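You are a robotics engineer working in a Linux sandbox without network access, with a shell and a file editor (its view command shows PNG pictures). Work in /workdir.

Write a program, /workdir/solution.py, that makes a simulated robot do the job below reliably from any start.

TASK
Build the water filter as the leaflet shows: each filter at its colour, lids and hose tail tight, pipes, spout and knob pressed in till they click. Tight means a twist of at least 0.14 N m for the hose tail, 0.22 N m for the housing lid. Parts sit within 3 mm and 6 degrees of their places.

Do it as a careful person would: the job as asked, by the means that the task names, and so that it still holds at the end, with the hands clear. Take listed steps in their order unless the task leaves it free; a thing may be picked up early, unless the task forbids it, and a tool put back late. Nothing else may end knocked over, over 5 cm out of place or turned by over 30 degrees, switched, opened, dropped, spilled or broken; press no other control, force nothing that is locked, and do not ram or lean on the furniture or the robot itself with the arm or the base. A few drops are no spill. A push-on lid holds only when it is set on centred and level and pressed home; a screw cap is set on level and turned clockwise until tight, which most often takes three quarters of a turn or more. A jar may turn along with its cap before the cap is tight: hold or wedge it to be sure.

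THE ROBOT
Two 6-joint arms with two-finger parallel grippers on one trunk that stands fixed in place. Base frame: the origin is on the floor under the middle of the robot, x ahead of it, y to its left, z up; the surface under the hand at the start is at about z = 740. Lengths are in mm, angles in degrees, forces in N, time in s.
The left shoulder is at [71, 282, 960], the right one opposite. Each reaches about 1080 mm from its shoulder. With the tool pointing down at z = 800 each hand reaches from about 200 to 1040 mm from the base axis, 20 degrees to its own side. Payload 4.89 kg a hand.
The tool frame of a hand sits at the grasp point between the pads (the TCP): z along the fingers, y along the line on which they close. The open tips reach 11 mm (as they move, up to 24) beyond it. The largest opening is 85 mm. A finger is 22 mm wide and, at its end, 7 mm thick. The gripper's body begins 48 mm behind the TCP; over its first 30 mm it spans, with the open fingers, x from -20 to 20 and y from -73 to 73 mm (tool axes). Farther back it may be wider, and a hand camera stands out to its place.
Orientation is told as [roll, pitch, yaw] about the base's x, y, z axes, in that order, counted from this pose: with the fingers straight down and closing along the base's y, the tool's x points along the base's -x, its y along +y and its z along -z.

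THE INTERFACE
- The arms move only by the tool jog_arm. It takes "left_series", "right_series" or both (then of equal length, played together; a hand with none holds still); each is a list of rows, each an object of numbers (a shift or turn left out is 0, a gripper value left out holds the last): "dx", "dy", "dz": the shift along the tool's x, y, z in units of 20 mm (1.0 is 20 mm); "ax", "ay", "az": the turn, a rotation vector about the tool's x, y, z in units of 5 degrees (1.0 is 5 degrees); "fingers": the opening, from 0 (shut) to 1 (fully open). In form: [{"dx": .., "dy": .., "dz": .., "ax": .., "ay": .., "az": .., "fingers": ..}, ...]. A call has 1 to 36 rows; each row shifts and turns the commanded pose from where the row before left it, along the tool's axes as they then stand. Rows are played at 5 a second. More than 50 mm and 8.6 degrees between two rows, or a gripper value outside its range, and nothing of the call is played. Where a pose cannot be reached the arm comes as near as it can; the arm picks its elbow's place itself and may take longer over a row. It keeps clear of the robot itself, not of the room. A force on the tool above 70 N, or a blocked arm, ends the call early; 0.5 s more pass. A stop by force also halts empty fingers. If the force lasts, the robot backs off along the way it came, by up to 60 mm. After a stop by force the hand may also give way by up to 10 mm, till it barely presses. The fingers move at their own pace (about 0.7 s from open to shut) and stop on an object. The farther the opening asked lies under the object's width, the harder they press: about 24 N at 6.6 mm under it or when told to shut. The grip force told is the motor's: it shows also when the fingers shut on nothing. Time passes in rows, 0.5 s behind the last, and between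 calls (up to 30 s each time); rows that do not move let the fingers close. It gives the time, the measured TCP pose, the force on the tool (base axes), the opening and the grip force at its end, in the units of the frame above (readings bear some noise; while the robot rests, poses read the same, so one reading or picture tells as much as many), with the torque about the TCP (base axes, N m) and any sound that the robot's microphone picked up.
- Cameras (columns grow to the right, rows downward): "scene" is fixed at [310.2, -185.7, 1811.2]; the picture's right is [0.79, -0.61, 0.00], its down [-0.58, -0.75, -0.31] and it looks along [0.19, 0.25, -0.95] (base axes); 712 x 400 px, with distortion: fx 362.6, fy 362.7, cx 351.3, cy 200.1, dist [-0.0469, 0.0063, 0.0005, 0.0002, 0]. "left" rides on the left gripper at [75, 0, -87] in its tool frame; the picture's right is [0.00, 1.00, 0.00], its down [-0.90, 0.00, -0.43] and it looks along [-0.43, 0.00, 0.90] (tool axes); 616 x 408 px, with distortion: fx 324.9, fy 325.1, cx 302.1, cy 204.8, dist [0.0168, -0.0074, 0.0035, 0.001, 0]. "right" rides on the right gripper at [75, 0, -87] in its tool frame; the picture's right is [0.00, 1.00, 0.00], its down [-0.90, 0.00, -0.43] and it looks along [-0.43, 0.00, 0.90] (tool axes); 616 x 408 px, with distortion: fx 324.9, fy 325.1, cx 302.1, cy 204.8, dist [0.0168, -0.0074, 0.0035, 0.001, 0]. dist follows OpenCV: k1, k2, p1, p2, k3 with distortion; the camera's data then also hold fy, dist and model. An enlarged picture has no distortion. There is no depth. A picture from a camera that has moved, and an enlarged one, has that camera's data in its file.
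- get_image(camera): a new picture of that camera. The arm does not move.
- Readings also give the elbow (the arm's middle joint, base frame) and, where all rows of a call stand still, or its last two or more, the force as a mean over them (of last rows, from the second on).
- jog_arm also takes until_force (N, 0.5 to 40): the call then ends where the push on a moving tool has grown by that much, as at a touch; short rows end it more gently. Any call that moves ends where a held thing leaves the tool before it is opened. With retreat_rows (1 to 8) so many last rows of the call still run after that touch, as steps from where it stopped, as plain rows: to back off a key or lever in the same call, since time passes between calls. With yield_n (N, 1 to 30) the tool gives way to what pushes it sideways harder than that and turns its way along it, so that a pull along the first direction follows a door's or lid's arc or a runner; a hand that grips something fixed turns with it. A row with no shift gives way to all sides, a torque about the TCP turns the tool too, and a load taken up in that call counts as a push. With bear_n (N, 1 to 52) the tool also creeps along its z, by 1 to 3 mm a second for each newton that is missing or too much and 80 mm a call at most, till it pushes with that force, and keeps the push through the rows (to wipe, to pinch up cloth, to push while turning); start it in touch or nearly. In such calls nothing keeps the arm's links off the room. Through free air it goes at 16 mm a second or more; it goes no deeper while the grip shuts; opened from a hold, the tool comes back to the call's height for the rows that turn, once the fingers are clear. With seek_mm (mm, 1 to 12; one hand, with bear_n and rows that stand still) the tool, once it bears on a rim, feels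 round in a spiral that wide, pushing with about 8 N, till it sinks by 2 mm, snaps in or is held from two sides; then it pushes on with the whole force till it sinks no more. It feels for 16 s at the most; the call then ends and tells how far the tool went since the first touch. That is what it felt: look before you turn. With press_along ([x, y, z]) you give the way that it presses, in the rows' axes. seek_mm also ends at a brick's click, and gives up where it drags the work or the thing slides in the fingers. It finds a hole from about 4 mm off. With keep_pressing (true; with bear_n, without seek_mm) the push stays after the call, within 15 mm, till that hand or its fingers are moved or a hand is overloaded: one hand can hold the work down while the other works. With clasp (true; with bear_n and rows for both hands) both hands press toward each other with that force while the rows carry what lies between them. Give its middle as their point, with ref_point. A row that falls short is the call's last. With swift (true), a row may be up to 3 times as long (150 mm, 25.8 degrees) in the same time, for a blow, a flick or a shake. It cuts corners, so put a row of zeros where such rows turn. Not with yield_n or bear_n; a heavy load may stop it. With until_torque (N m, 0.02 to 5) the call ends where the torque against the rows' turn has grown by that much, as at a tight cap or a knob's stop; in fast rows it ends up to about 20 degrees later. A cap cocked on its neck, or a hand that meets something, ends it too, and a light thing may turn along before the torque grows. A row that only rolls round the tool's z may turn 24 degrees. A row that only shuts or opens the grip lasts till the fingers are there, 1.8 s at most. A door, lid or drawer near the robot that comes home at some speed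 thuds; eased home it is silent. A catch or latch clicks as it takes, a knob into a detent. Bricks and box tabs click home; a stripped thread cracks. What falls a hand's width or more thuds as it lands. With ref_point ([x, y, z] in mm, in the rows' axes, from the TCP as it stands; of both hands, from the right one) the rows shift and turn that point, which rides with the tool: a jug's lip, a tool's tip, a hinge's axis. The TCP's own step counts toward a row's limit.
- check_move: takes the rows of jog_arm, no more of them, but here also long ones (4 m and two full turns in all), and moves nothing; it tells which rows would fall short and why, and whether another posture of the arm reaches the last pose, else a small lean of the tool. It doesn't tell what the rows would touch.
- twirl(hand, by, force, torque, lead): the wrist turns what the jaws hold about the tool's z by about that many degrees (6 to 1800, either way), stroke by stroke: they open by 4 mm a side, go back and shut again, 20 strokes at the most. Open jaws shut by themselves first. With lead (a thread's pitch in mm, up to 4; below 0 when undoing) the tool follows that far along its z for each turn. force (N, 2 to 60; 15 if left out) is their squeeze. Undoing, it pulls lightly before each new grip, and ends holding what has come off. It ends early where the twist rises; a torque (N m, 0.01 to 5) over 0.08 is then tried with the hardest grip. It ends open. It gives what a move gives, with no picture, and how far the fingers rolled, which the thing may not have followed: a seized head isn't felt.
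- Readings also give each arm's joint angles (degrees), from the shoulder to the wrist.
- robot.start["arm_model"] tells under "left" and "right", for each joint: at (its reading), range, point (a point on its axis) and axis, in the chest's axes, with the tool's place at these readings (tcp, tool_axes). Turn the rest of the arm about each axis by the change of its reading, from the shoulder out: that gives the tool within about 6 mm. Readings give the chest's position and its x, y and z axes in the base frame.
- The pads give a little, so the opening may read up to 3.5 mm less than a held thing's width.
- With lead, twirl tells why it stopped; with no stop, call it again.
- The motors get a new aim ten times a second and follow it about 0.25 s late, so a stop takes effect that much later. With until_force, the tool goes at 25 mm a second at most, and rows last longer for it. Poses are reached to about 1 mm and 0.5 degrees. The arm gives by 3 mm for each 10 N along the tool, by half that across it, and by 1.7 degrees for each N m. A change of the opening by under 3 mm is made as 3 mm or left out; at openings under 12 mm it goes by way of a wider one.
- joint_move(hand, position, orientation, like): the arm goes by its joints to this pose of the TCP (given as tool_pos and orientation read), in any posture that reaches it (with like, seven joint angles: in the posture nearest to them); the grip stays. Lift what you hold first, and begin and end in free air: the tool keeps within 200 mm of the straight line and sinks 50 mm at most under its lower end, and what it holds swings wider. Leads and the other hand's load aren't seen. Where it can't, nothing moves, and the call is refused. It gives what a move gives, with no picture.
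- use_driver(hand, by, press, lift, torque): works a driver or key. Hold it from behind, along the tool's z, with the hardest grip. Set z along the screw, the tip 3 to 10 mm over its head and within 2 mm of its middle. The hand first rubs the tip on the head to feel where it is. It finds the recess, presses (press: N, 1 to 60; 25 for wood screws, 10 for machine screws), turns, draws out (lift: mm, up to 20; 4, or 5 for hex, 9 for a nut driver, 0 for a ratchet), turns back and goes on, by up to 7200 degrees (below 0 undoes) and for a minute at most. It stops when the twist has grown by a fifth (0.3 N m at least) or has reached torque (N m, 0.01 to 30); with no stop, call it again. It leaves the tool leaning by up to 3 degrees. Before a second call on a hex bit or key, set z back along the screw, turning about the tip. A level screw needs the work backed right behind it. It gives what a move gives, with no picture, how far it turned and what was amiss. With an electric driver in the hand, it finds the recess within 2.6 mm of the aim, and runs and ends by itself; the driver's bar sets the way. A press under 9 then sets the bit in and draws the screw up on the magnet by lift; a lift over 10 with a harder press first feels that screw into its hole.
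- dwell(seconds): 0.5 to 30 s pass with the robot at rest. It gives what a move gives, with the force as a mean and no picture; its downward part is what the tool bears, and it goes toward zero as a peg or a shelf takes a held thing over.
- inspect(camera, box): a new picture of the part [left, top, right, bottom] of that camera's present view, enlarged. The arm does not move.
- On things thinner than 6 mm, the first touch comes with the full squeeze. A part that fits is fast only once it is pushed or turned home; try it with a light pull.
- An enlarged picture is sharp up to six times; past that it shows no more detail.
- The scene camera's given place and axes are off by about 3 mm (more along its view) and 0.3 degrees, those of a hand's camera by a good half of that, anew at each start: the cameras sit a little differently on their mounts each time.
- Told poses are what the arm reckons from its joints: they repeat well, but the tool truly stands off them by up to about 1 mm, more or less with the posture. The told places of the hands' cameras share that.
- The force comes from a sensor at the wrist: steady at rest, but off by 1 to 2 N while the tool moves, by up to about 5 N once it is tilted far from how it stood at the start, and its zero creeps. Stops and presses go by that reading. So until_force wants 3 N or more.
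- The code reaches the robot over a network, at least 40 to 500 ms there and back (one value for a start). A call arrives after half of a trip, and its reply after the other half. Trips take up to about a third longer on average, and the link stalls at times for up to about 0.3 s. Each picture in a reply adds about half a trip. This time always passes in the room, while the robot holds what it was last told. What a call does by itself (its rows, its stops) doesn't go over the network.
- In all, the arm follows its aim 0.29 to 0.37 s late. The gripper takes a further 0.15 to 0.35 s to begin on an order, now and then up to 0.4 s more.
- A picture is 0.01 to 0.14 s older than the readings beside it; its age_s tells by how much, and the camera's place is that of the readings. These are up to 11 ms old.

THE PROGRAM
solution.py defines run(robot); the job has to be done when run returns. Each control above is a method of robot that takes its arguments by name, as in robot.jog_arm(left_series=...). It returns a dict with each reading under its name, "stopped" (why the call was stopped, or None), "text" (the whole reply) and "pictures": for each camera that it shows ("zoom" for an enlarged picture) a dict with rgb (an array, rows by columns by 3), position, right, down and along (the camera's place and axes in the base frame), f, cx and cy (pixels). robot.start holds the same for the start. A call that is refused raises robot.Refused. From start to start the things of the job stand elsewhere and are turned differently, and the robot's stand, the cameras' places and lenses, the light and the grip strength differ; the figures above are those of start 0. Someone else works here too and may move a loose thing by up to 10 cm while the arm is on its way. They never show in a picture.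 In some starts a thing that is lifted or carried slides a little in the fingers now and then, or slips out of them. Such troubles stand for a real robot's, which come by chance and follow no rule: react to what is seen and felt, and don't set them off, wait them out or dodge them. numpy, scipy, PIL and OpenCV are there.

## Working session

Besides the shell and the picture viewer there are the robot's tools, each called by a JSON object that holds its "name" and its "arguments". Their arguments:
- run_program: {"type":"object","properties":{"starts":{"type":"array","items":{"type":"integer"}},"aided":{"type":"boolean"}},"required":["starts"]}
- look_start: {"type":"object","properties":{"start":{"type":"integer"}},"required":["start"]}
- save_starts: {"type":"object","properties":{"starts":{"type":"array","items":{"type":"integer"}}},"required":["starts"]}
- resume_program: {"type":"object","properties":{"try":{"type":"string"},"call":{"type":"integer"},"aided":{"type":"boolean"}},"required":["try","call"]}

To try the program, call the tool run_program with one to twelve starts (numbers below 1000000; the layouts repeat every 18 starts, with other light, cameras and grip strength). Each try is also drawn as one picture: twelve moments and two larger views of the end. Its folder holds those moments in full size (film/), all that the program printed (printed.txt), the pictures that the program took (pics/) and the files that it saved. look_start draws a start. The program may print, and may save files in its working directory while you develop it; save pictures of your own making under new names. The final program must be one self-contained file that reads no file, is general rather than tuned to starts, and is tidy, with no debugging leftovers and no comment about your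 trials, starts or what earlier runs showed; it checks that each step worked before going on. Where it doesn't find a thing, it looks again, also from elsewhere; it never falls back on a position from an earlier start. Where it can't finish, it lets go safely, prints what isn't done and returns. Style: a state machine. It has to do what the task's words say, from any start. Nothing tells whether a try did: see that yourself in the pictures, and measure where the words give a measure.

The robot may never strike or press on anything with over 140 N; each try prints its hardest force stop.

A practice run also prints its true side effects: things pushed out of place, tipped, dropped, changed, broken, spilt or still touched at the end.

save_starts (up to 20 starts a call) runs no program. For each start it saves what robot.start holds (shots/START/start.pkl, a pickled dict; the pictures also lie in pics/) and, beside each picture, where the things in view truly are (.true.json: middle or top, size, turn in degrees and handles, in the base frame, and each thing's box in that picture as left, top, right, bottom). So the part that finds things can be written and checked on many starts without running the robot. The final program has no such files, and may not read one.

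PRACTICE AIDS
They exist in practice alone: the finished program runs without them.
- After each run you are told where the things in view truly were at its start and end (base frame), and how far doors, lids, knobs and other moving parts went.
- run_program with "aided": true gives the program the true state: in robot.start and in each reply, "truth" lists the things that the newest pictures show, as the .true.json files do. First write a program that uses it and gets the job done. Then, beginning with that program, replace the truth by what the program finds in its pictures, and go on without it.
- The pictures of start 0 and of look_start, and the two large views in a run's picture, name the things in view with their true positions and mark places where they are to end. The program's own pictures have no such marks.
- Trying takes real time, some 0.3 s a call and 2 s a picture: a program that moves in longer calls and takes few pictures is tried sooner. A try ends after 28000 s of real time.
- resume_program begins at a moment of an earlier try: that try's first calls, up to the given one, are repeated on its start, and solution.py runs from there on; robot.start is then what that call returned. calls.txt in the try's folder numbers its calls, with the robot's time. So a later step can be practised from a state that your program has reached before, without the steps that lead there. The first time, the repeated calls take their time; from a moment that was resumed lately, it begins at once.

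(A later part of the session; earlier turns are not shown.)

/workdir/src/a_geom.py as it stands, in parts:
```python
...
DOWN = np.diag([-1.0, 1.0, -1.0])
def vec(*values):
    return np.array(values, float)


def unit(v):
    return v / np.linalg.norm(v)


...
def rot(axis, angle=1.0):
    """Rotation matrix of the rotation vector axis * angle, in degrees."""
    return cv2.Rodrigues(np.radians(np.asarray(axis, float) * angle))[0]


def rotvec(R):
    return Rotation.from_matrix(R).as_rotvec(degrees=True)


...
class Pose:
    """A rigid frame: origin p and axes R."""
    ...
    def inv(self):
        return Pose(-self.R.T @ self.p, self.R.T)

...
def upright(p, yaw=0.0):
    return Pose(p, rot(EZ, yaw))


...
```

View /workdir/dev/v.png

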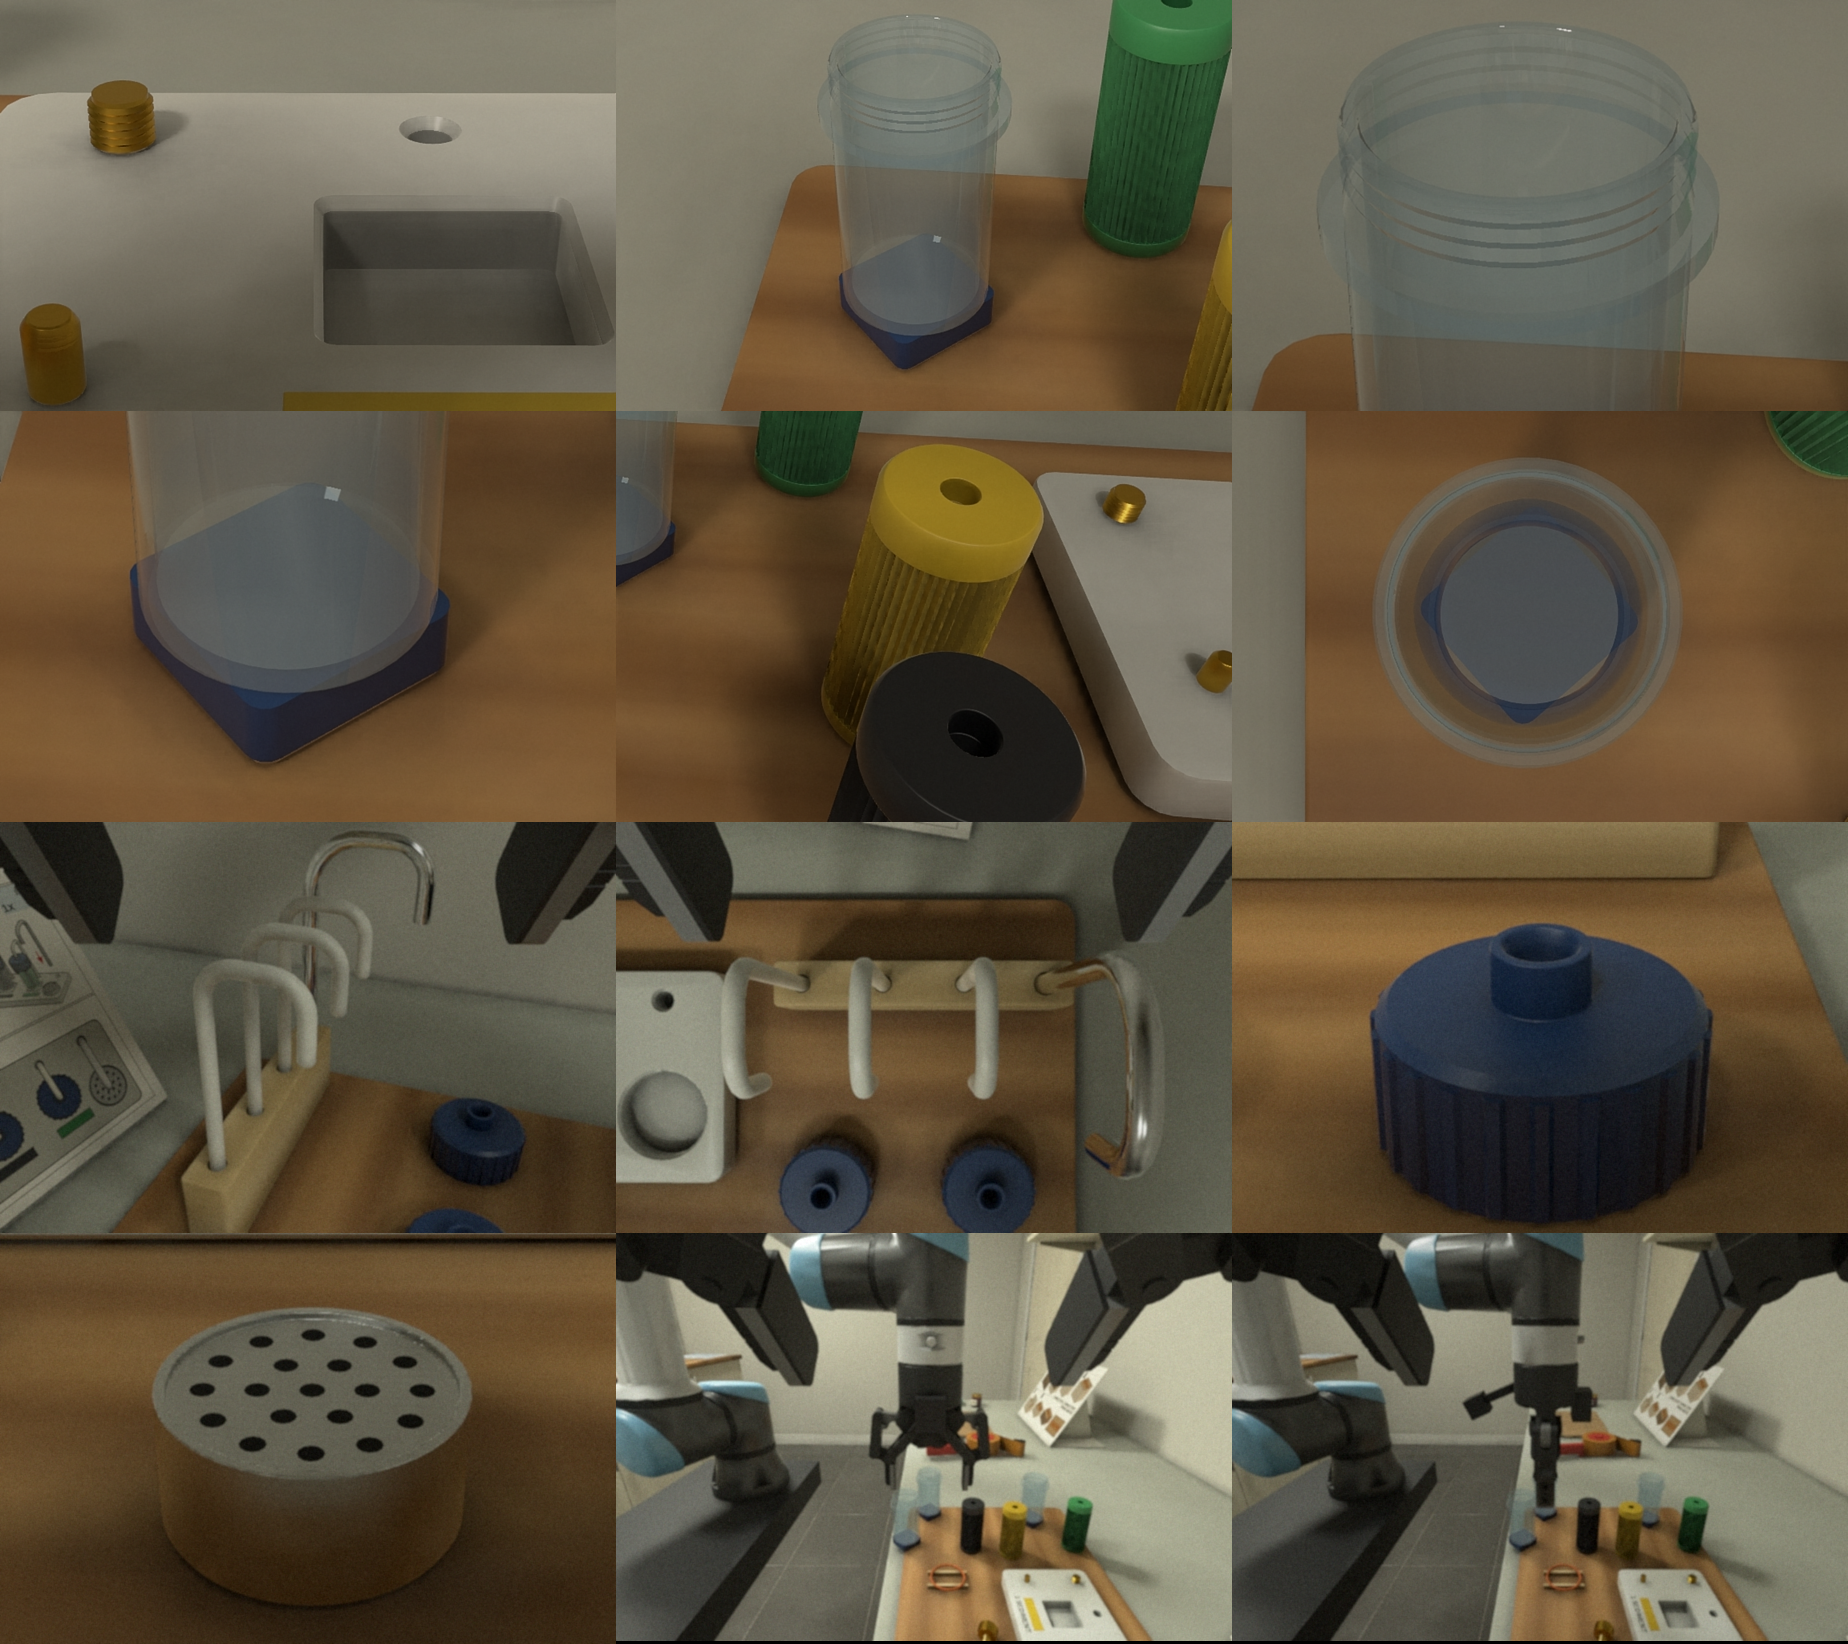

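```bash
cd /workdir; cat > src/c_view.py <<'EOF'

# ---------------------------------------------------------------- pictures

class View:
    """One picture with its camera; `mount` corrects the camera's told place."""

    def __init__(self, picture, mount=Pose()):
        self.rgb = picture['rgb'].astype(np.float32)
        self.size = self.rgb.shape[1::-1]
        axes = np.column_stack([picture[k] for k in ('right', 'down', 'along')])
        self.told = Pose(picture['position'], Rotation.from_matrix(axes).as_matrix())
        self.camera = self.told * mount
        self.f = vec(picture['f'], picture.get('fy', picture['f']))
        self.c = vec(picture['cx'], picture['cy'])
        self.dist = np.array(picture.get('dist', np.zeros(5)), float)

    def project(self, points):
        q = (np.asarray(points, float) - self.camera.p) @ self.camera.R
        depth = np.maximum(q[..., 2], 1.0)
        x, y = np.clip(q[..., 0] / depth, -2, 2), np.clip(q[..., 1] / depth, -2, 2)
        k1, k2, p1, p2, k3 = self.dist
        r2 = x * x + y * y
        gain = 1 + r2 * (k1 + r2 * (k2 + r2 * k3))
        return np.stack([x * gain + 2 * p1 * x * y + p2 * (r2 + 2 * x * x),
                         y * gain + 2 * p2 * x * y + p1 * (r2 + 2 * y * y)], -1) * self.f + self.c

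    def rays(self, pixels):
        matrix = np.array([[self.f[0], 0, self.c[0]], [0, self.f[1], self.c[1]], [0, 0, 1]])
        q = cv2.undistortPoints(np.array(pixels, float).reshape(-1, 1, 2), matrix, self.dist)[:, 0]
        return np.c_[q, np.ones(len(q))] @ self.camera.R.T

    def on_plane(self, pixels, z):
        rays = self.rays(pixels)
        return self.camera.p + rays * ((z - self.camera.p[2]) / np.minimum(rays[:, 2:], -1e-3))

    def scale(self, point):
        """Pixels to the millimetre at a point."""
        return self.f[0] / max((point - self.camera.p) @ self.camera.z, 1.0)

    def inside(self, pixels, margin=2):
        return np.all((pixels >= margin) & (pixels < np.array(self.size) - 1 - margin), -1)


def sample(image, pixels):
    flat = np.asarray(pixels, np.float32).reshape(-1, 2)
    count = len(flat)
    grid = np.resize(flat, (-(-count // 512), 512, 2))
    values = cv2.remap(image, grid, None, cv2.INTER_LINEAR, borderMode=cv2.BORDER_REPLICATE)
    return values.reshape((-1,) + image.shape[2:])[:count].reshape(np.shape(pixels)[:-1] + image.shape[2:])

EOF
cat > dev/lib.py <<'EOF'
import pickle,glob,sys,os,json
for f in sorted(glob.glob('/workdir/src/*.py')): exec(compile(open(f).read(),f,'exec'))
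def load(p): return pickle.load(open(p if p.endswith('.pkl') else p+'.pkl','rb'))
def save(img,name='v'): cv2.imwrite(f'/workdir/dev/{name}.png', np.clip(img,0,255).astype(np.uint8)[:,:,::-1] if img.ndim==3 else np.clip(img,0,255).astype(np.uint8))
def tile(ims,cols):
    h=max(i.shape[0] for i in ims); w=max(i.shape[1] for i in ims)
    W=np.zeros((h*((len(ims)+cols-1)//cols),w*cols,3),np.float32)
    for k,i in enumerate(ims):
        if i.ndim==2: i=np.dstack([i]*3)
        W[(k//cols)*h:(k//cols)*h+i.shape[0],(k%cols)*w:(k%cols)*w+i.shape[1]]=i
    return W
def ortho(v,z,x0,x1,y0,y1,res):
    X,Y=np.meshgrid(np.arange(x1,x0,-res),np.arange(y1,y0,-res),indexing='ij')
    uv=v.project(np.dstack([X,Y,np.full_like(X,z)]))
    return sample(v.rgb,uv)*v.inside(uv)[...,None]
EOF
cat > dev/m1.py <<'EOF'
exec(open('/workdir/dev/lib.py').read())
d='/workdir/runs/007_start0/'
# height of base top from photo-consistency
vs=[View(load(d+f'Bl{k}')) for k in range(7)]+[View(load(d+f'Br{k}')) for k in range(7)]
for z in range(766,778,1):
    o=np.array([ortho(v,z,575,612,-100,110,0.5).mean(2) for v in vs]); o/=o.mean((1,2),keepdims=True); print(z, o.std(0).mean().round(4), end='; ')
ims=[ortho(View(load(d+n)),772,570,720,-190,190,0.22) for n in ['Tl0','Tl1','Tr0','Tr1']]
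o=ims[0].copy()
for i,y in zip(ims[1:],[70,0,-75]):
    c=int((190-y)/0.22); o[:,c:]=i[:,c:]
o=np.ascontiguousarray(o)
for y in range(-180,190,20): cv2.putText(o,str(y),(int((190-y)/.22)-12,14),0,.45,(255,255,0)); cv2.line(o,(int((190-y)/.22),16),(int((190-y)/.22),26),(255,255,0))
for x in range(580,720,10): cv2.putText(o,str(x),(0,int((720-x)/.22)+4),0,.45,(255,255,0)); cv2.line(o,(30,int((720-x)/.22)),(45,int((720-x)/.22)),(255,255,0))
save(o)
EOF
python3 dev/m1.py
```

```text
766 0.14; 767 0.1318; 768 0.1236; 769 0.1153; 770 0.1076; 771 0.1009; 772 0.0963; 773 0.094; 774 0.0942; 775 0.0964; 776 0.1006; 777 0.1066; 
```

View /workdir/dev/v.png

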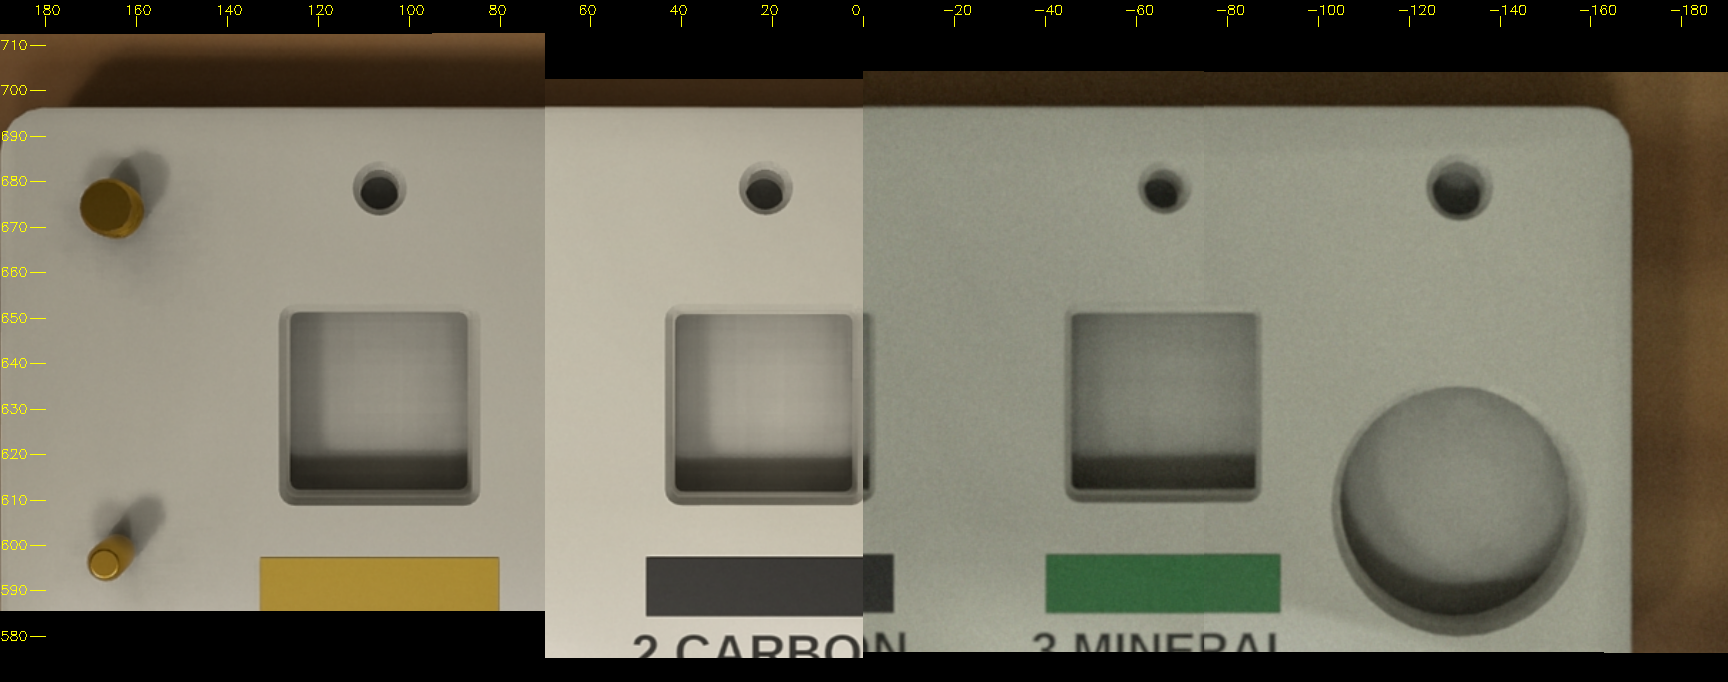

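```bash
cd /workdir; cat > dev/m2.py <<'EOF'
exec(open('/workdir/dev/lib.py').read())
from scipy.optimize import least_squares
d='/workdir/runs/007_start0/'
def seg(a,b,n): 
    t=np.linspace(0.08,0.92,n)[:,None]; return vec(*a)*(1-t)+vec(*b)*t, np.tile(unit(vec(*b)-vec(*a)),(n,1))
def circ(c,r,n=40):
    a=np.linspace(0,2*np.pi,n,endpoint=False); return vec(*c)+r*np.c_[np.cos(a),np.sin(a),0*a], np.c_[-np.sin(a),np.cos(a),0*a]
def rect(x0,x1,y0,y1,z,n=12):
    c=[(x0,y0,z),(x1,y0,z),(x1,y1,z),(x0,y1,z)]
    return [seg(c[i],c[(i+1)%4],n) for i in range(4)]
def edges(img,uv,nrm,reach):
    s=np.arange(-reach-1,reach+1.01,0.5)
    prof=sample(img,uv[:,None]+nrm[:,None]*s[None,:,None])
    g=ndimage.gaussian_filter1d(prof,1.5,axis=1,order=1); g=np.linalg.norm(g,axis=2)
    k=np.clip(np.argmax(g[:,2:-2],1)+2,1,len(s)-2); i=np.arange(len(k))
    a,b,c=g[i,k-1],g[i,k],g[i,k+1]
    return s[k]+0.5*np.clip((a-c)/(2*(a-2*b+c)-1e-9),-1,1), b
def bundle(pics, P0, model, reaches, free, mount0):
    keys=list(free); P=dict(P0)
    def unpack(x): 
        Q=dict(P); Q.update(zip(keys,x)); return Q
    vs=[View(p) for p in pics]
    def setcam(Q):
        for v,p in zip(vs,pics):
            h=p['hand'][0]; v.camera=v.told*Pose([Q[h+k] for k in 'xyz'],rot([Q[h+k] for k in 'abc']))
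    for k in 'xyzabc':
        for h in 'lr': P.setdefault(h+k,mount0.get(h+k,0))
    for reach in reaches:
        setcam(P); M=[]
        for v in vs:
            pts,tan=model(P,v)[:2]; uv=v.project(pts); t=v.project(pts+tan*.1)-uv; n=np.c_[t[:,1],-t[:,0]]; n/=np.linalg.norm(n,axis=1,keepdims=True)+1e-9
            sc=v.scale(pts.mean(0)); o,st=edges(v.rgb,uv,n,max(1.5,reach*sc)); ok=v.inside(uv,4)&(st>P.get('thr',1.5))
            m=model(P,v)
            if len(m)>2: ok&=m[2]
            M.append((uv+n*o[:,None],n,ok,sc))
        def res(x):
            Q=unpack(x); setcam(Q)
            return np.concatenate([(((v.project(model(Q,v)[0])-t)*n).sum(1)/sc)[ok] for v,(t,n,ok,sc) in zip(vs,M)]+[0.01*(x-np.array([P[k] for k in keys]))])
        r=least_squares(res,[P[k] for k in keys],loss='cauchy',f_scale=reach/4,max_nfev=12); P=unpack(r.x)
    setcam(P)
    i=0; out=[]
    for t,n,ok,sc in M: out.append(round(float(np.median(abs(r.fun[i:i+ok.sum()]))),2)); i+=ok.sum()
    print('med',out); print({k:round(float(P[k]),2) for k in keys})
    return P,vs
def draw(v,pts,k=1):
    im=cv2.resize(v.rgb,None,fx=k,fy=k,interpolation=cv2.INTER_CUBIC)
    for u in (v.project(pts)+.5)*k-.5: 
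        if 0<=u[0]<im.shape[1]-1 and 0<=u[1]<im.shape[0]-1: im[int(round(u[1])),int(round(u[0]))]=(0,255,255)
    return im
if __name__=='__main__':
    P=dict(X=631,Y=20,Z=773.5,A=0,pitch=86,lx0=-46.5,lx1=-33.5,lw=26,ox0=-65,ox1=65,oy0=-188,oy1=168,pw=22,hx=48,hr=5.8,sy=-150,sr=7,cx=-22,cr=27.5)
    def model(Q,v):
        c=[]
        for k in (-1,0,1):
            y=k*Q['pitch']; c+=rect(Q['lx0'],Q['lx1'],y-Q['lw'],y+Q['lw'],0)
            if v.f[0]>400: c+=rect(-Q['pw'],Q['pw'],y-Q['pw'],y+Q['pw'],0)+[circ((Q['hx'],y,0),Q['hr'])]
        c+=rect(Q['ox0'],Q['ox1'],Q['oy0'],Q['oy1'],0,30)
        if v.f[0]>400: c+=[circ((Q['hx'],Q['sy'],0),Q['sr']),circ((Q['cx'],Q['sy'],0),Q['cr'])]
        T=upright((Q['X'],Q['Y'],Q['Z']),Q['A'])
        return T(np.vstack([a for a,b in c])), np.vstack([b for a,b in c])@T.R.T
    pics=[load(d+f'B{h}{k}') for h in 'lr' for k in range(7)]
    cam=[h+k for h in 'lr' for k in 'xyzabc']
    P,vs=bundle(pics,P,model,[4,2,1.5,1],['X','Y','Z','A','pitch','lx0','lw','ox0','ox1','oy0','oy1']+cam,{})
    pics+=[load(d+n) for n in ['Tl0','Tl1','Tr0','Tr1']]
    P,vs=bundle(pics,P,model,[1,0.8,0.6],['X','Y','Z','A','pitch','lx0','lx1','lw','ox0','ox1','oy0','oy1','pw','hx','hr','sy','sr','cx','cr']+cam,{})
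    json.dump({k:float(v) for k,v in P.items()},open('/workdir/dev/cal0.json','w'))
    save(tile([draw(vs[i],model(P,vs[i])[0]) for i in (0,9,14,17)],2))
EOF
python3 dev/m2.py
```

```text
med [0.07, 0.15, 0.38, 0.26, 0.11, 0.2, 0.21, 0.19, 0.26, 0.19, 0.37, 0.19, 0.16, 0.28]
{'X': 631.29, 'Y': 19.72, 'Z': 772.8, 'A': -0.27, 'pitch': 85.36, 'lx0': -46.21, 'lw': 25.91, 'ox0': -65.29, 'ox1': 64.45, 'oy0': -188.03, 'oy1': 167.99, 'lx': -1.38, 'ly': 0.27, 'lz': 1.24, 'la': 0.11, 'lb': -0.13, 'lc': 0.25, 'rx': 0.23, 'ry': -0.5, 'rz': -0.22, 'ra': -0.06, 'rb': 0.15, 'rc': 0.14}
med [0.1, 0.11, 0.34, 0.19, 0.11, 0.17, 0.32, 0.23, 0.22, 0.19, 0.53, 0.21, 0.18, 0.32, 0.04, 0.08, 0.05, 0.07]
{'X': 630.95, 'Y': 19.63, 'Z': 772.57, 'A': -0.0, 'pitch': 84.92, 'lx0': -45.9, 'lx1': -33.11, 'lw': 25.87, 'ox0': -64.8, 'ox1': 64.39, 'oy0': -187.22, 'oy1': 167.25, 'pw': 21.84, 'hx': 46.98, 'hr': 5.83, 'sy': -149.83, 'sr': 7.28, 'cx': -23.74, 'cr': 27.28, 'lx': -2.14, 'ly': 0.22, 'lz': 2.93, 'la': 0.12, 'lb': 0.01, 'lc': -0.0, 'rx': -0.68, 'ry': -1.71, 'rz': 1.76, 'ra': -0.23, 'rb': 0.3, 'rc': -0.05}
```

View /workdir/dev/v.png

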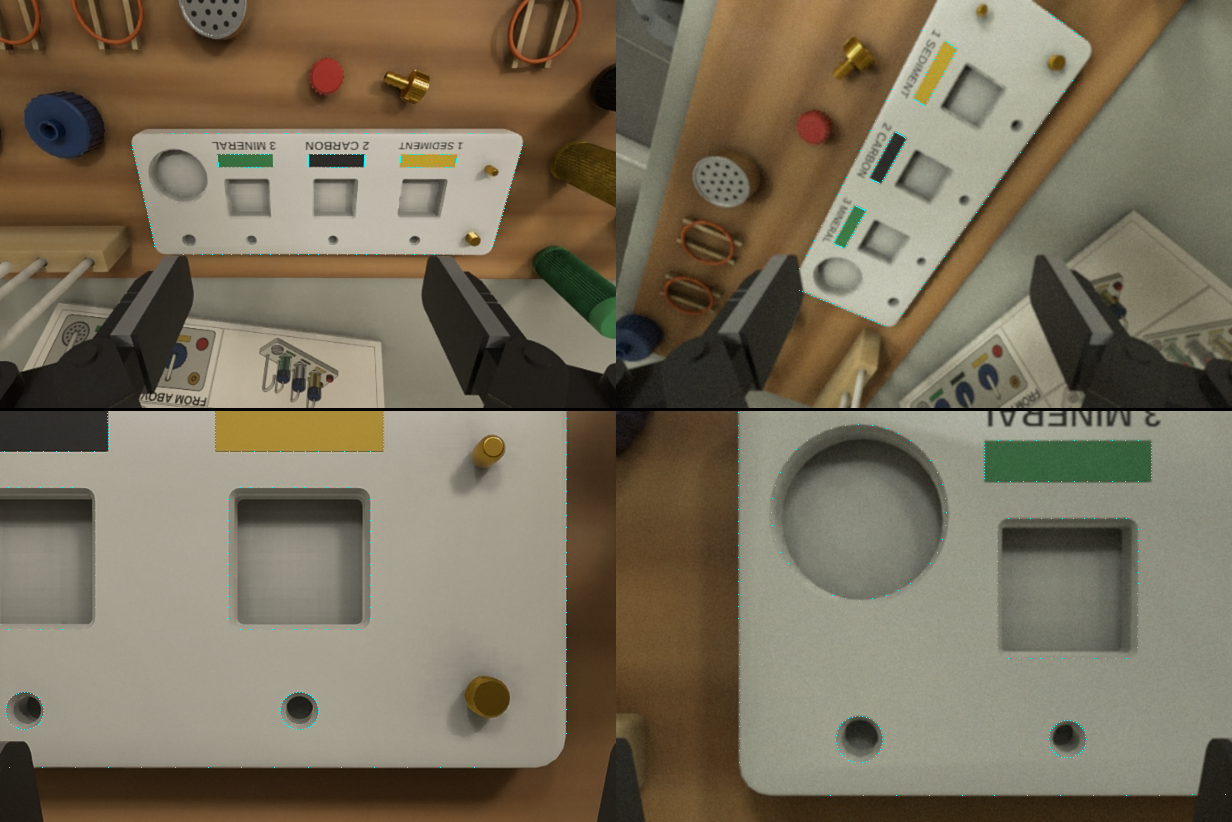

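```bash
cd /workdir; cat > dev/m3.py <<'EOF'
exec(open('/workdir/dev/m2.py').read().split("if __name__")[0])
pics=[]
for i in range(18):
    s=load(f'/workdir/shots/{i}/start.pkl')
    for h in ('left','right'):
        p=s['pictures'][h]; T=Pose(s[h+'_tool_pos'], Rotation.from_euler('xyz', s[h+'_orientation'], degrees=True).as_matrix() @ DOWN)
        v=View(p); c=T.inv()*v.told; pics.append((v,c,s[h+'_opening']))
print(np.mean([c.p for v,c,o in pics],0), np.std([c.p for v,c,o in pics],0), np.mean([c.R for v,c,o in pics],0).round(4), set(o for v,c,o in pics))
m=np.mean([v.rgb for v,c,o in pics],0)
v,c,o=pics[4]; v.camera=c
pts=[]
for s in (-1,1):
    for a,b in [((-11,42.6,11),(-11,42.6,-26)),((-11,42.6,11),(11,42.6,11)),((11,42.6,11),(11,49.6,11)),((11,49.6,11),(11,49.6,-26)),((11,42.6,11),(11,42.6,-26))]:
        pts.append(seg(vec(*a)*(1,s,1),vec(*b)*(1,s,1),20)[0])
im=draw(v,np.vstack(pts),3)[720:,150:1700]
v.rgb=m
save(np.vstack([im*1.5,draw(v,np.vstack(pts),3)[720:,150:1700]*1.5]))
EOF
python3 dev/m3.py
```

```text
[ 7.50625760e+01 -2.15265964e-02 -8.66038930e+01] [0.59690843 0.46273337 0.51295239] [[-0.000e+00 -9.025e-01 -4.306e-01]
 [ 1.000e+00  0.000e+00 -1.000e-04]
 [ 1.000e-04 -4.306e-01  9.025e-01]] {85.1, 85.3, 85.2}
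```

View /workdir/dev/v.png

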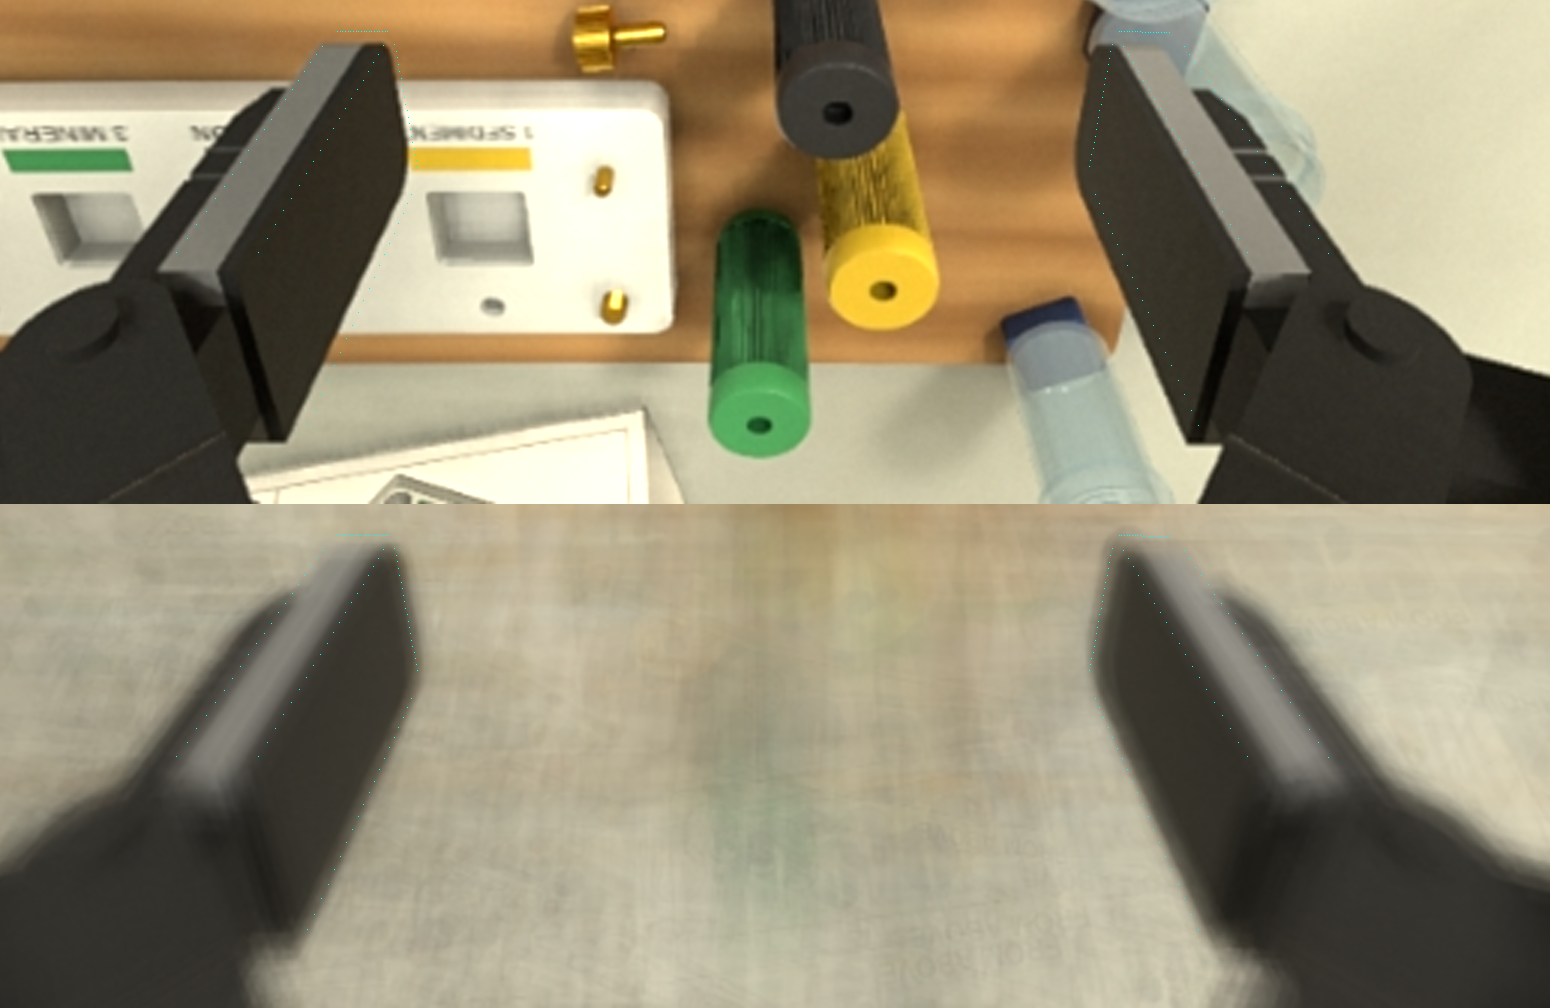

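```bash
cd /workdir; cat > dev/m3.py <<'EOF'
exec(open('/workdir/dev/m2.py').read().split("if __name__")[0])
d='/workdir/runs/007_start0/'
for h in 'lr':
    cs=[]
    for n in [f'B{h}{k}' for k in range(7)]+[f'T{h}0',f'T{h}1']:
        p=load(d+n); c=Pose(*p['tool']).inv()*View(p).told; cs.append(np.r_[c.p,rotvec(c.R)])
    print(np.mean(cs,0).round(2),np.std(cs,0).round(2))
pics=[]
for i in range(18):
    s=load(f'/workdir/shots/{i}/start.pkl')
    for h in ('left','right'):
        p=s['pictures'][h]; T=Pose(s[h+'_tool_pos'], Rotation.from_euler('xyz', s[h+'_orientation'], degrees=True).as_matrix() @ DOWN)
        v=View(p); c=T.inv()*v.told; pics.append((v,c))
def model(q):
    xi,yi,zt,xo,yo,zt2=q; c=[]
    for s in (-1,1):
        for a,b in [((-xi,yi,7),(-xi,yi,-24)),((-8,yi,zt),(8,yi,zt)),((xo,44,zt2),(xo,49,zt2)),((xo,yo,10),(xo,yo,2))]:
            c.append(seg(vec(*a)*(1,s,1),vec(*b)*(1,s,1),14))
    return np.vstack([a for a,b in c]),np.vstack([b for a,b in c])
q=vec(11,42.6,11,11,49.6,11)
NOM=Pose((75,0,-86.6),np.array([[0,-.9025,-.4306],[1,0,0],[0,-.4306,.9025]]))
E=np.zeros((36,6))
for it,reach in enumerate([9,5,3,2,2]):
    M=[]
    for k,(v,c) in enumerate(pics):
        def cam(e): v.camera=c*Pose(e[:3],rot(e[3:]))
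        cam(E[k]); pts,tan=model(q); uv=v.project(pts); t=v.project(pts+tan*.1)-uv; n=np.c_[t[:,1],-t[:,0]]; n/=np.linalg.norm(n,axis=1,keepdims=True)
        o,st=edges(v.rgb,uv,n,reach); tg=uv+n*o[:,None]; M.append((tg,n))
        def res(e): cam(e); return np.r_[((v.project(pts)-tg)*n).sum(1), e[:3]*.3, e[3:]*6]
        r=least_squares(res,E[k],loss='cauchy',f_scale=reach/4); E[k]=r.x; cam(r.x); M[-1]+=(np.median(abs(r.fun[:-6])),)
    def res2(qq):
        return np.concatenate([((v.project(model(qq)[0])-tg)*n).sum(1) for (v,c),(tg,n,_) in zip(pics,M)])
    q=least_squares(res2,q,loss='cauchy',f_scale=.5).x
    print(q.round(2),E.mean(0).round(2),E.std(0).round(2), np.max([m[2] for m in M]).round(2))
A=np.array([(NOM.inv()*c).p for v,c in pics]); print([np.corrcoef(A[:,i],E[:,i])[0,1].round(2) for i in range(3)])
print(E[:2].round(2))
EOF
python3 dev/m3.py
```

```text
[ 7.512e+01  2.000e-02 -8.640e+01 -1.998e+01 -2.005e+01  8.840e+01] [0.23 0.26 0.14 0.07 0.05 0.03]
[ 74.47   0.2  -87.31 -19.97 -20.04  88.42] [0.41 0.58 0.25 0.05 0.05 0.04]
[ 8.77 41.76  9.78 11.67 49.17  9.47] [ 0.49  2.42 -0.7   1.48 -0.12  0.19] [4.52 3.53 1.63 1.84 1.62 1.06] 1.96
[ 8.17 41.57  9.79 12.35 48.68  8.27] [ 0.49  0.05  0.13  0.26 -0.11  0.2 ] [4.   0.97 2.16 0.42 1.41 1.05] 0.76
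[ 7.78 41.42  9.58 12.42 48.62  8.13] [ 0.43 -0.29  0.04  0.1  -0.07  0.21] [3.18 1.13 2.29 0.23 1.06 1.05] 0.48
[ 7.71 41.4   9.56 12.41 48.61  8.13] [ 0.43 -0.33 -0.01  0.08 -0.07  0.21] [3.1  1.22 2.32 0.28 1.03 1.06] 0.51
[ 7.52 41.31  9.37 12.09 48.87  8.6 ] [ 0.73 -0.43 -0.02  0.04 -0.2   0.25] [2.76 1.1  2.37 0.17 0.83 1.09] 0.48
[np.float64(-0.04), np.float64(-0.38), np.float64(-0.32)]
[[-1.52 -0.63  2.18  0.03 -0.02  0.02]
 [ 8.8   0.56 -2.5   0.03 -2.1   3.98]]
```

```bash
cd /workdir; cat > dev/m4.py <<'EOF'
exec(open('/workdir/dev/lib.py').read())
d='/workdir/runs/007_start0/'
NOM=Pose((75,0,-86.6),Rotation.from_matrix(np.array([[0,-.9025,-.4306],[1,0,0],[0,-.4306,.9025]])).as_matrix())
for h,names in [('l',[f'Bl{k}' for k in range(7)]+'Tl0 Tl1 S0 S1 H0 H1 H2 H4'.split()),('r',[f'Br{k}' for k in range(7)]+'Tr0 Tr1 G0 G1 G2 G3 P0 P2 P3 L0 C0 K0'.split())]:
    for n in names:
        p=load(d+n); T=Pose(*p['tool']); v=View(p); e=T.inv()*v.told*NOM.inv()
        print(n, T.p, 'tool-frame', e.p.round(2), rotvec(e.R).round(2), 'world', (T.R@e.p).round(2), p['age_s'])
EOF
python3 dev/m4.py
```

```text
Bl0 [572.9  -9.4 979.9] tool-frame [ 0.41 -0.26  0.12] [ 0.1  -0.06  0.01] world [-0.41 -0.26 -0.12] 0.037
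Bl1 [668.3 -10.5 959.5] tool-frame [0.   0.28 0.1 ] [ 0.02 -0.09  0.02] world [-0.04  0.28 -0.09] 0.028
Bl2 [605.9  48.2 980.8] tool-frame [ 0.19 -0.49  0.12] [-0.02 -0.08  0.05] world [-0.52 -0.08 -0.13] 0.03
Bl3 [640.2  -1.6 981.3] tool-frame [-0.1  -0.26  0.07] [-0.02  0.    0.03] world [-0.26 -0.08 -0.09] 0.027
Bl4 [ 474.2  -10.5 1008.7] tool-frame [ 0.32 -0.04  0.12] [ 0.03 -0.06  0.04] world [-0.28 -0.04 -0.2 ] 0.03
Bl5 [606.2 -67.8 981.9] tool-frame [0.23 0.3  0.01] [0.01 0.08 0.08] world [-0.37 -0.05 -0.01] 0.028
Bl6 [640.3 -18.8 980.6] tool-frame [ 0.21 -0.    0.51] [0.09 0.11 0.04] world [-0.   -0.34 -0.44] 0.029
Tl0 [678.6 109.5 909.6] tool-frame [-0.2  -0.12  0.21] [ 0.06 -0.01  0.02] world [ 0.09 -0.12 -0.28] 0.038
Tl1 [668.6  29.4 910.2] tool-frame [-0.15 -0.08  0.35] [ 0.02 -0.01  0.04] world [-0.01 -0.08 -0.38] 0.032
S0 [560.7 129.3 859.8] tool-frame [ 0.55 -0.03 -0.12] [ 0.04 -0.05 -0.  ] world [-0.52 -0.03 -0.21] 0.033
S1 [560.7 129.3 859.8] tool-frame [ 0.55 -0.03 -0.12] [ 0.04 -0.05 -0.  ] world [-0.52 -0.03 -0.21] 0.041
H0 [535.4 339.9 945. ] tool-frame [ 0.66 -0.27  0.11] [ 0.1  -0.05 -0.04] world [-0.53 -0.32 -0.37] 0.04
H1 [535.4 339.9 945. ] tool-frame [ 0.75 -0.26  0.07] [ 0.1  -0.05 -0.04] world [-0.63 -0.32 -0.38] 0.038
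H2 [535.4 339.9 945. ] tool-frame [ 0.66 -0.27  0.11] [ 0.1  -0.05 -0.04] world [-0.53 -0.32 -0.37] 0.045
H4 [691.6 352.3 943.7] tool-frame [-0.25 -0.2   0.32] [ 0.07 -0.06  0.03] world [ 0.09 -0.2  -0.39] 0.048
Br0 [572.5 -10.8 982.2] tool-frame [-0.63 -0.03 -0.68] [ 0.1  -0.02  0.03] world [ 0.62 -0.03  0.68] 0.038
Br1 [667.7  -9.3 959.2] tool-frame [-0.8   0.17 -1.02] [ 0.04 -0.04  0.1 ] world [1.16 0.17 0.58] 0.016
Br2 [606.8  48.  980.8] tool-frame [ 0.04  0.98 -0.51] [ 0.02 -0.03  0.07] world [0.83 0.52 0.51] 0.028
Br3 [ 6.40e+02 -6.00e-01  9.81e+02] tool-frame [ 0.2   0.97 -0.62] [-0.09 -0.03  0.03] world [0.97 0.03 0.66] 0.039
Br4 [ 475.    -9.9 1009.3] tool-frame [-0.83  0.08 -0.35] [ 0.02  0.03 -0.01] world [0.72 0.08 0.55] 0.021
Br5 [606.1 -69.  980.6] tool-frame [-0.75 -0.63 -0.55] [0.1  0.01 0.07] world [0.92 0.33 0.55] 0.033
Br6 [640.1 -18.  981. ] tool-frame [-0.22 -1.08 -0.49] [0.01 0.09 0.09] world [1.08 0.34 0.41] 0.014
Tr0 [668.3 -39.6 909. ] tool-frame [-0.98  0.14 -1.  ] [ 0.04 -0.03  0.  ] world [1.31 0.14 0.5 ] 0.016
Tr1 [ 668.8 -110.2  909.4] tool-frame [-0.82  0.15 -1.16] [0.06 0.02 0.08] world [1.24 0.15 0.71] 0.013
G0 [ 450.4 -113.8 1135.7] tool-frame [ 0.05 -0.9  -0.14] [ 0.07  0.12 -0.  ] world [ 0.9  -0.13  0.06] 0.04
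G1 [ 450.4 -113.8 1135.8] tool-frame [ 0.12 -0.9  -0.07] [ 0.07  0.12 -0.  ] world [ 0.9  -0.13 -0.04] 0.022
G2 [ 450.4 -113.8 1135.8] tool-frame [ 0.12 -0.9  -0.07] [ 0.07  0.12 -0.  ] world [ 0.9  -0.13 -0.04] 0.032
G3 [ 450.4 -113.8 1135.8] tool-frame [ 0.12 -0.9  -0.07] [ 0.06  0.02 -0.  ] world [ 0.9  -0.13 -0.04] 0.035
P0 [ 610.  -149.2  970.1] tool-frame [ 0.05  0.41 -0.55] [-0.   -0.01  0.04] world [0.26 0.47 0.42] 0.019
P2 [ 511.  -289.7  969.2] tool-frame [-0.57  0.31 -0.35] [ 0.01 -0.02 -0.02] world [0.27 0.31 0.62] 0.014
P3 [ 690.1 -289.6  999.1] tool-frame [-0.46  0.29 -1.01] [ 0.05 -0.09  0.04] world [0.84 0.28 0.72] 0.025
L0 [ 480.5 -329.8  849.4] tool-frame [-0.48  0.36 -0.02] [ 0.07 -0.07  0.03] world [0.38 0.36 0.29] 0.04
C0 [392.2 -80.4 850. ] tool-frame [-0.62  0.3  -0.18] [ 0.09 -0.04  0.02] world [0.44 0.3  0.47] 0.041
K0 [392.2 -80.4 850. ] tool-frame [-0.62  0.31 -0.18] [ 0.08 -0.04  0.02] world [0.44 0.31 0.47] 0.015
```

```bash
cd /workdir; cat > dev/m5.py <<'EOF'
exec(open('/workdir/dev/m2.py').read().split("if __name__")[0])
NOM=Pose((75,0,-86.6),Rotation.from_matrix(np.array([[0,-.9025,-.4306],[1,0,0],[0,-.4306,.9025]])).as_matrix())
def model(Q,v):
    c=[]
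    for k in (-1,0,1):
        y=k*85; c+=rect(Q['lx0'],Q['lx1'],y-26,y+26,0)
    c+=rect(-64.7,64.7,-187.3,167.3,0,30)[:3]
    T=upright((Q['X'],Q['Y'],Q['Z']),Q['A'])
    return T(np.vstack([a for a,b in c])), np.vstack([b for a,b in c])@T.R.T
for h in 'lr':
  for mode in (0,1,-1,2):
    pics=[load(d+f'B{h}{k}') for k in range(7)]+[load(d+f'T{h}{k}') for k in range(2)]
    for p in pics:
        c=Pose(*p['tool'])*NOM; p['position']=p['position']+mode*(c.p-p['position'])
    P=dict(X=631,Y=20,Z=772.5,A=0,lx0=-46,lx1=-33)
    print(h,mode); P,vs=bundle(pics,P,model,[4,2,1.5,1],['X','Y','Z','A']+[h+k for k in 'xyzabc'],{})
EOF
python3 dev/m5.py
```

```text
l 0
med [0.15, 0.15, 0.24, 0.13, 0.13, 0.18, 0.2, 0.09, 0.08]
{'X': 630.64, 'Y': 19.39, 'Z': 773.33, 'A': -0.03, 'lx': -1.92, 'ly': -0.79, 'lz': 1.86, 'la': -0.07, 'lb': -0.05, 'lc': -0.02}
l 1
med [0.14, 0.09, 0.17, 0.09, 0.14, 0.13, 0.11, 0.09, 0.14]
{'X': 630.87, 'Y': 19.32, 'Z': 773.78, 'A': 0.12, 'lx': -2.25, 'ly': -0.6, 'lz': 1.6, 'la': -0.05, 'lb': 0.01, 'lc': -0.18}
l -1
med [0.19, 0.41, 0.31, 0.12, 0.13, 0.22, 0.54, 0.1, 0.14]
{'X': 630.4, 'Y': 19.48, 'Z': 772.52, 'A': -0.18, 'lx': -1.65, 'ly': -0.54, 'lz': 2.39, 'la': 0.02, 'lb': -0.09, 'lc': 0.13}
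l 2
med [0.2, 0.19, 0.18, 0.11, 0.14, 0.3, 0.15, 0.12, 0.13]
{'X': 631.09, 'Y': 19.28, 'Z': 774.28, 'A': 0.29, 'lx': -2.74, 'ly': -0.51, 'lz': 1.32, 'la': -0.05, 'lb': 0.09, 'lc': -0.33}
r 0
med [0.3, 0.29, 0.25, 0.25, 0.25, 0.28, 0.15, 0.09, 0.09]
{'X': 631.41, 'Y': 19.78, 'Z': 772.42, 'A': 0.05, 'rx': -0.59, 'ry': -0.18, 'rz': 1.57, 'ra': -0.03, 'rb': 0.3, 'rc': -0.06}
r 1
med [0.25, 0.21, 0.32, 0.23, 0.31, 0.26, 0.17, 0.1, 0.07]
{'X': 630.53, 'Y': 19.43, 'Z': 772.65, 'A': -0.04, 'rx': -0.31, 'ry': -0.03, 'rz': 0.73, 'ra': -0.05, 'rb': 0.24, 'rc': -0.01}
r -1
med [0.45, 0.35, 0.25, 0.26, 0.23, 0.25, 0.17, 0.1, 0.12]
{'X': 632.23, 'Y': 20.12, 'Z': 772.34, 'A': 0.13, 'rx': -0.74, 'ry': -0.44, 'rz': 2.11, 'ra': -0.02, 'rb': 0.34, 'rc': -0.12}
r 2
med [0.19, 0.16, 0.54, 0.21, 0.35, 0.26, 0.15, 0.18, 0.07]
{'X': 629.74, 'Y': 19.18, 'Z': 772.8, 'A': -0.09, 'rx': 0.06, 'ry': 0.38, 'rz': 0.03, 'ra': -0.04, 'rb': 0.18, 'rc': 0.03}
```

```bash
cd /workdir; cat > dev/m3.py <<'EOF'
exec(open('/workdir/dev/m2.py').read().split("if __name__")[0])
pics=[]
for i in range(18):
    s=load(f'/workdir/shots/{i}/start.pkl')
    for h in ('left','right'): pics.append(View(s['pictures'][h]))
def model(q):
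    xi,yi,zt,zt2,yo=q; c=[]
    for s in (-1,1):
        for a,b,o in [((-xi,yi,7),(-xi,yi,-24),(0,-1,0)),((-8,yi,zt),(8,yi,zt),(0,-1,0)),((11,44,zt2),(11,49,zt2),(0,0,1)),((11,yo,10),(11,yo,3),(0,1,0))]:
            p,t=seg(vec(*a)*(1,s,1),vec(*b)*(1,s,1),14); c.append((p,t,np.tile(vec(*o)*(1,s,1),(14,1))))
    return [np.vstack([a[i] for a in c]) for i in range(3)]
def sedges(img,uv,nrm,reach):
    s=np.arange(-reach-1,reach+1.01,0.5)
    prof=sample(img,uv[:,None]+nrm[:,None]*s[None,:,None])
    g=ndimage.gaussian_filter1d(prof,1.5,axis=1,order=1)
    k=np.clip(np.argmax(g[:,2:-2],1)+2,1,len(s)-2); i=np.arange(len(k))
    a,b,c=g[i,k-1],g[i,k],g[i,k+1]
    return s[k]+0.5*np.clip((a-c)/(2*(a-2*b+c)-1e-9),-1,1), b
q=vec(10,42.6,11,11,49.6)
NOM=Pose((75,0,-86.6),Rotation.from_matrix(np.array([[0,-.9025,-.4306],[1,0,0],[0,-.4306,.9025]])).as_matrix())
E=np.zeros((36,6))
for it,reach in enumerate([12,8,5,3,2,2,2,2]):
    M=[]
    for k,v in enumerate(pics):
        def cam(e): v.camera=NOM*Pose(e[:3],rot(e[3:]))
        cam(E[k]); pts,tan,out=model(q); uv=v.project(pts); t=v.project(pts+tan*.1)-uv; n=np.c_[t[:,1],-t[:,0]]; n/=np.linalg.norm(n,axis=1,keepdims=True)
        n*=np.sign(((v.project(pts+out)-uv)*n).sum(1))[:,None]
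        o,st=sedges(np.ascontiguousarray(v.rgb.max(2)),uv,n,reach); tg=uv+n*o[:,None]; M.append((tg,n))
        def res(e): cam(e); return np.r_[((v.project(pts)-tg)*n).sum(1), e[:3]*.5, e[3:]*8]
        r=least_squares(res,E[k],loss='cauchy',f_scale=reach/4); E[k]=r.x; cam(r.x); M[-1]+=(np.median(abs(r.fun[:-6])),)
    E-=E.mean(0)
    for k,v in enumerate(pics): v.camera=NOM*Pose(E[k,:3],rot(E[k,3:]))
    def res2(qq):
        return np.concatenate([((v.project(model(qq)[0])-tg)*n).sum(1) for v,(tg,n,_) in zip(pics,M)])
    q=least_squares(res2,q,loss='cauchy',f_scale=.5).x
    print(q.round(2),E.std(0).round(2), np.sort([m[2] for m in M])[[18,-2,-1]].round(2))
print(E[:2].round(2))
EOF
python3 dev/m3.py
```

```text
[ 8.86 41.73  9.48  8.89 49.02] [4.29 5.85 1.85 2.9  1.56 1.05] [1.   1.99 2.11]
[ 8.79 41.74  9.51  8.81 49.31] [4.17 4.73 2.14 2.35 1.55 1.1 ] [0.39 1.51 2.08]
[ 8.54 41.62  9.21  8.82 49.37] [4.52 4.58 2.15 2.27 1.71 1.15] [0.19 0.92 1.97]
[ 8.34 41.49  9.01  8.76 49.29] [4.19 4.53 2.15 2.2  1.56 1.14] [0.17 0.91 1.58]
[ 7.65 41.13  8.2   8.74 49.27] [4.07 4.66 2.18 2.29 1.54 1.18] [0.15 0.82 0.93]
[ 6.72 40.67  7.17  8.76 49.26] [3.95 4.59 2.27 2.27 1.51 1.15] [0.15 0.75 1.04]
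[ 6.23 40.43  6.6   8.74 49.23] [3.58 4.87 2.27 2.39 1.36 1.14] [0.16 0.82 0.98]
[ 5.62 40.13  5.93  8.75 49.23] [3.56 5.11 2.36 2.52 1.37 1.13] [0.17 0.83 0.98]
[[-1.06 -1.07  2.06 -0.21 -0.36  0.03]
 [ 0.71 -0.7   1.19 -0.22 -0.02  0.03]]
```

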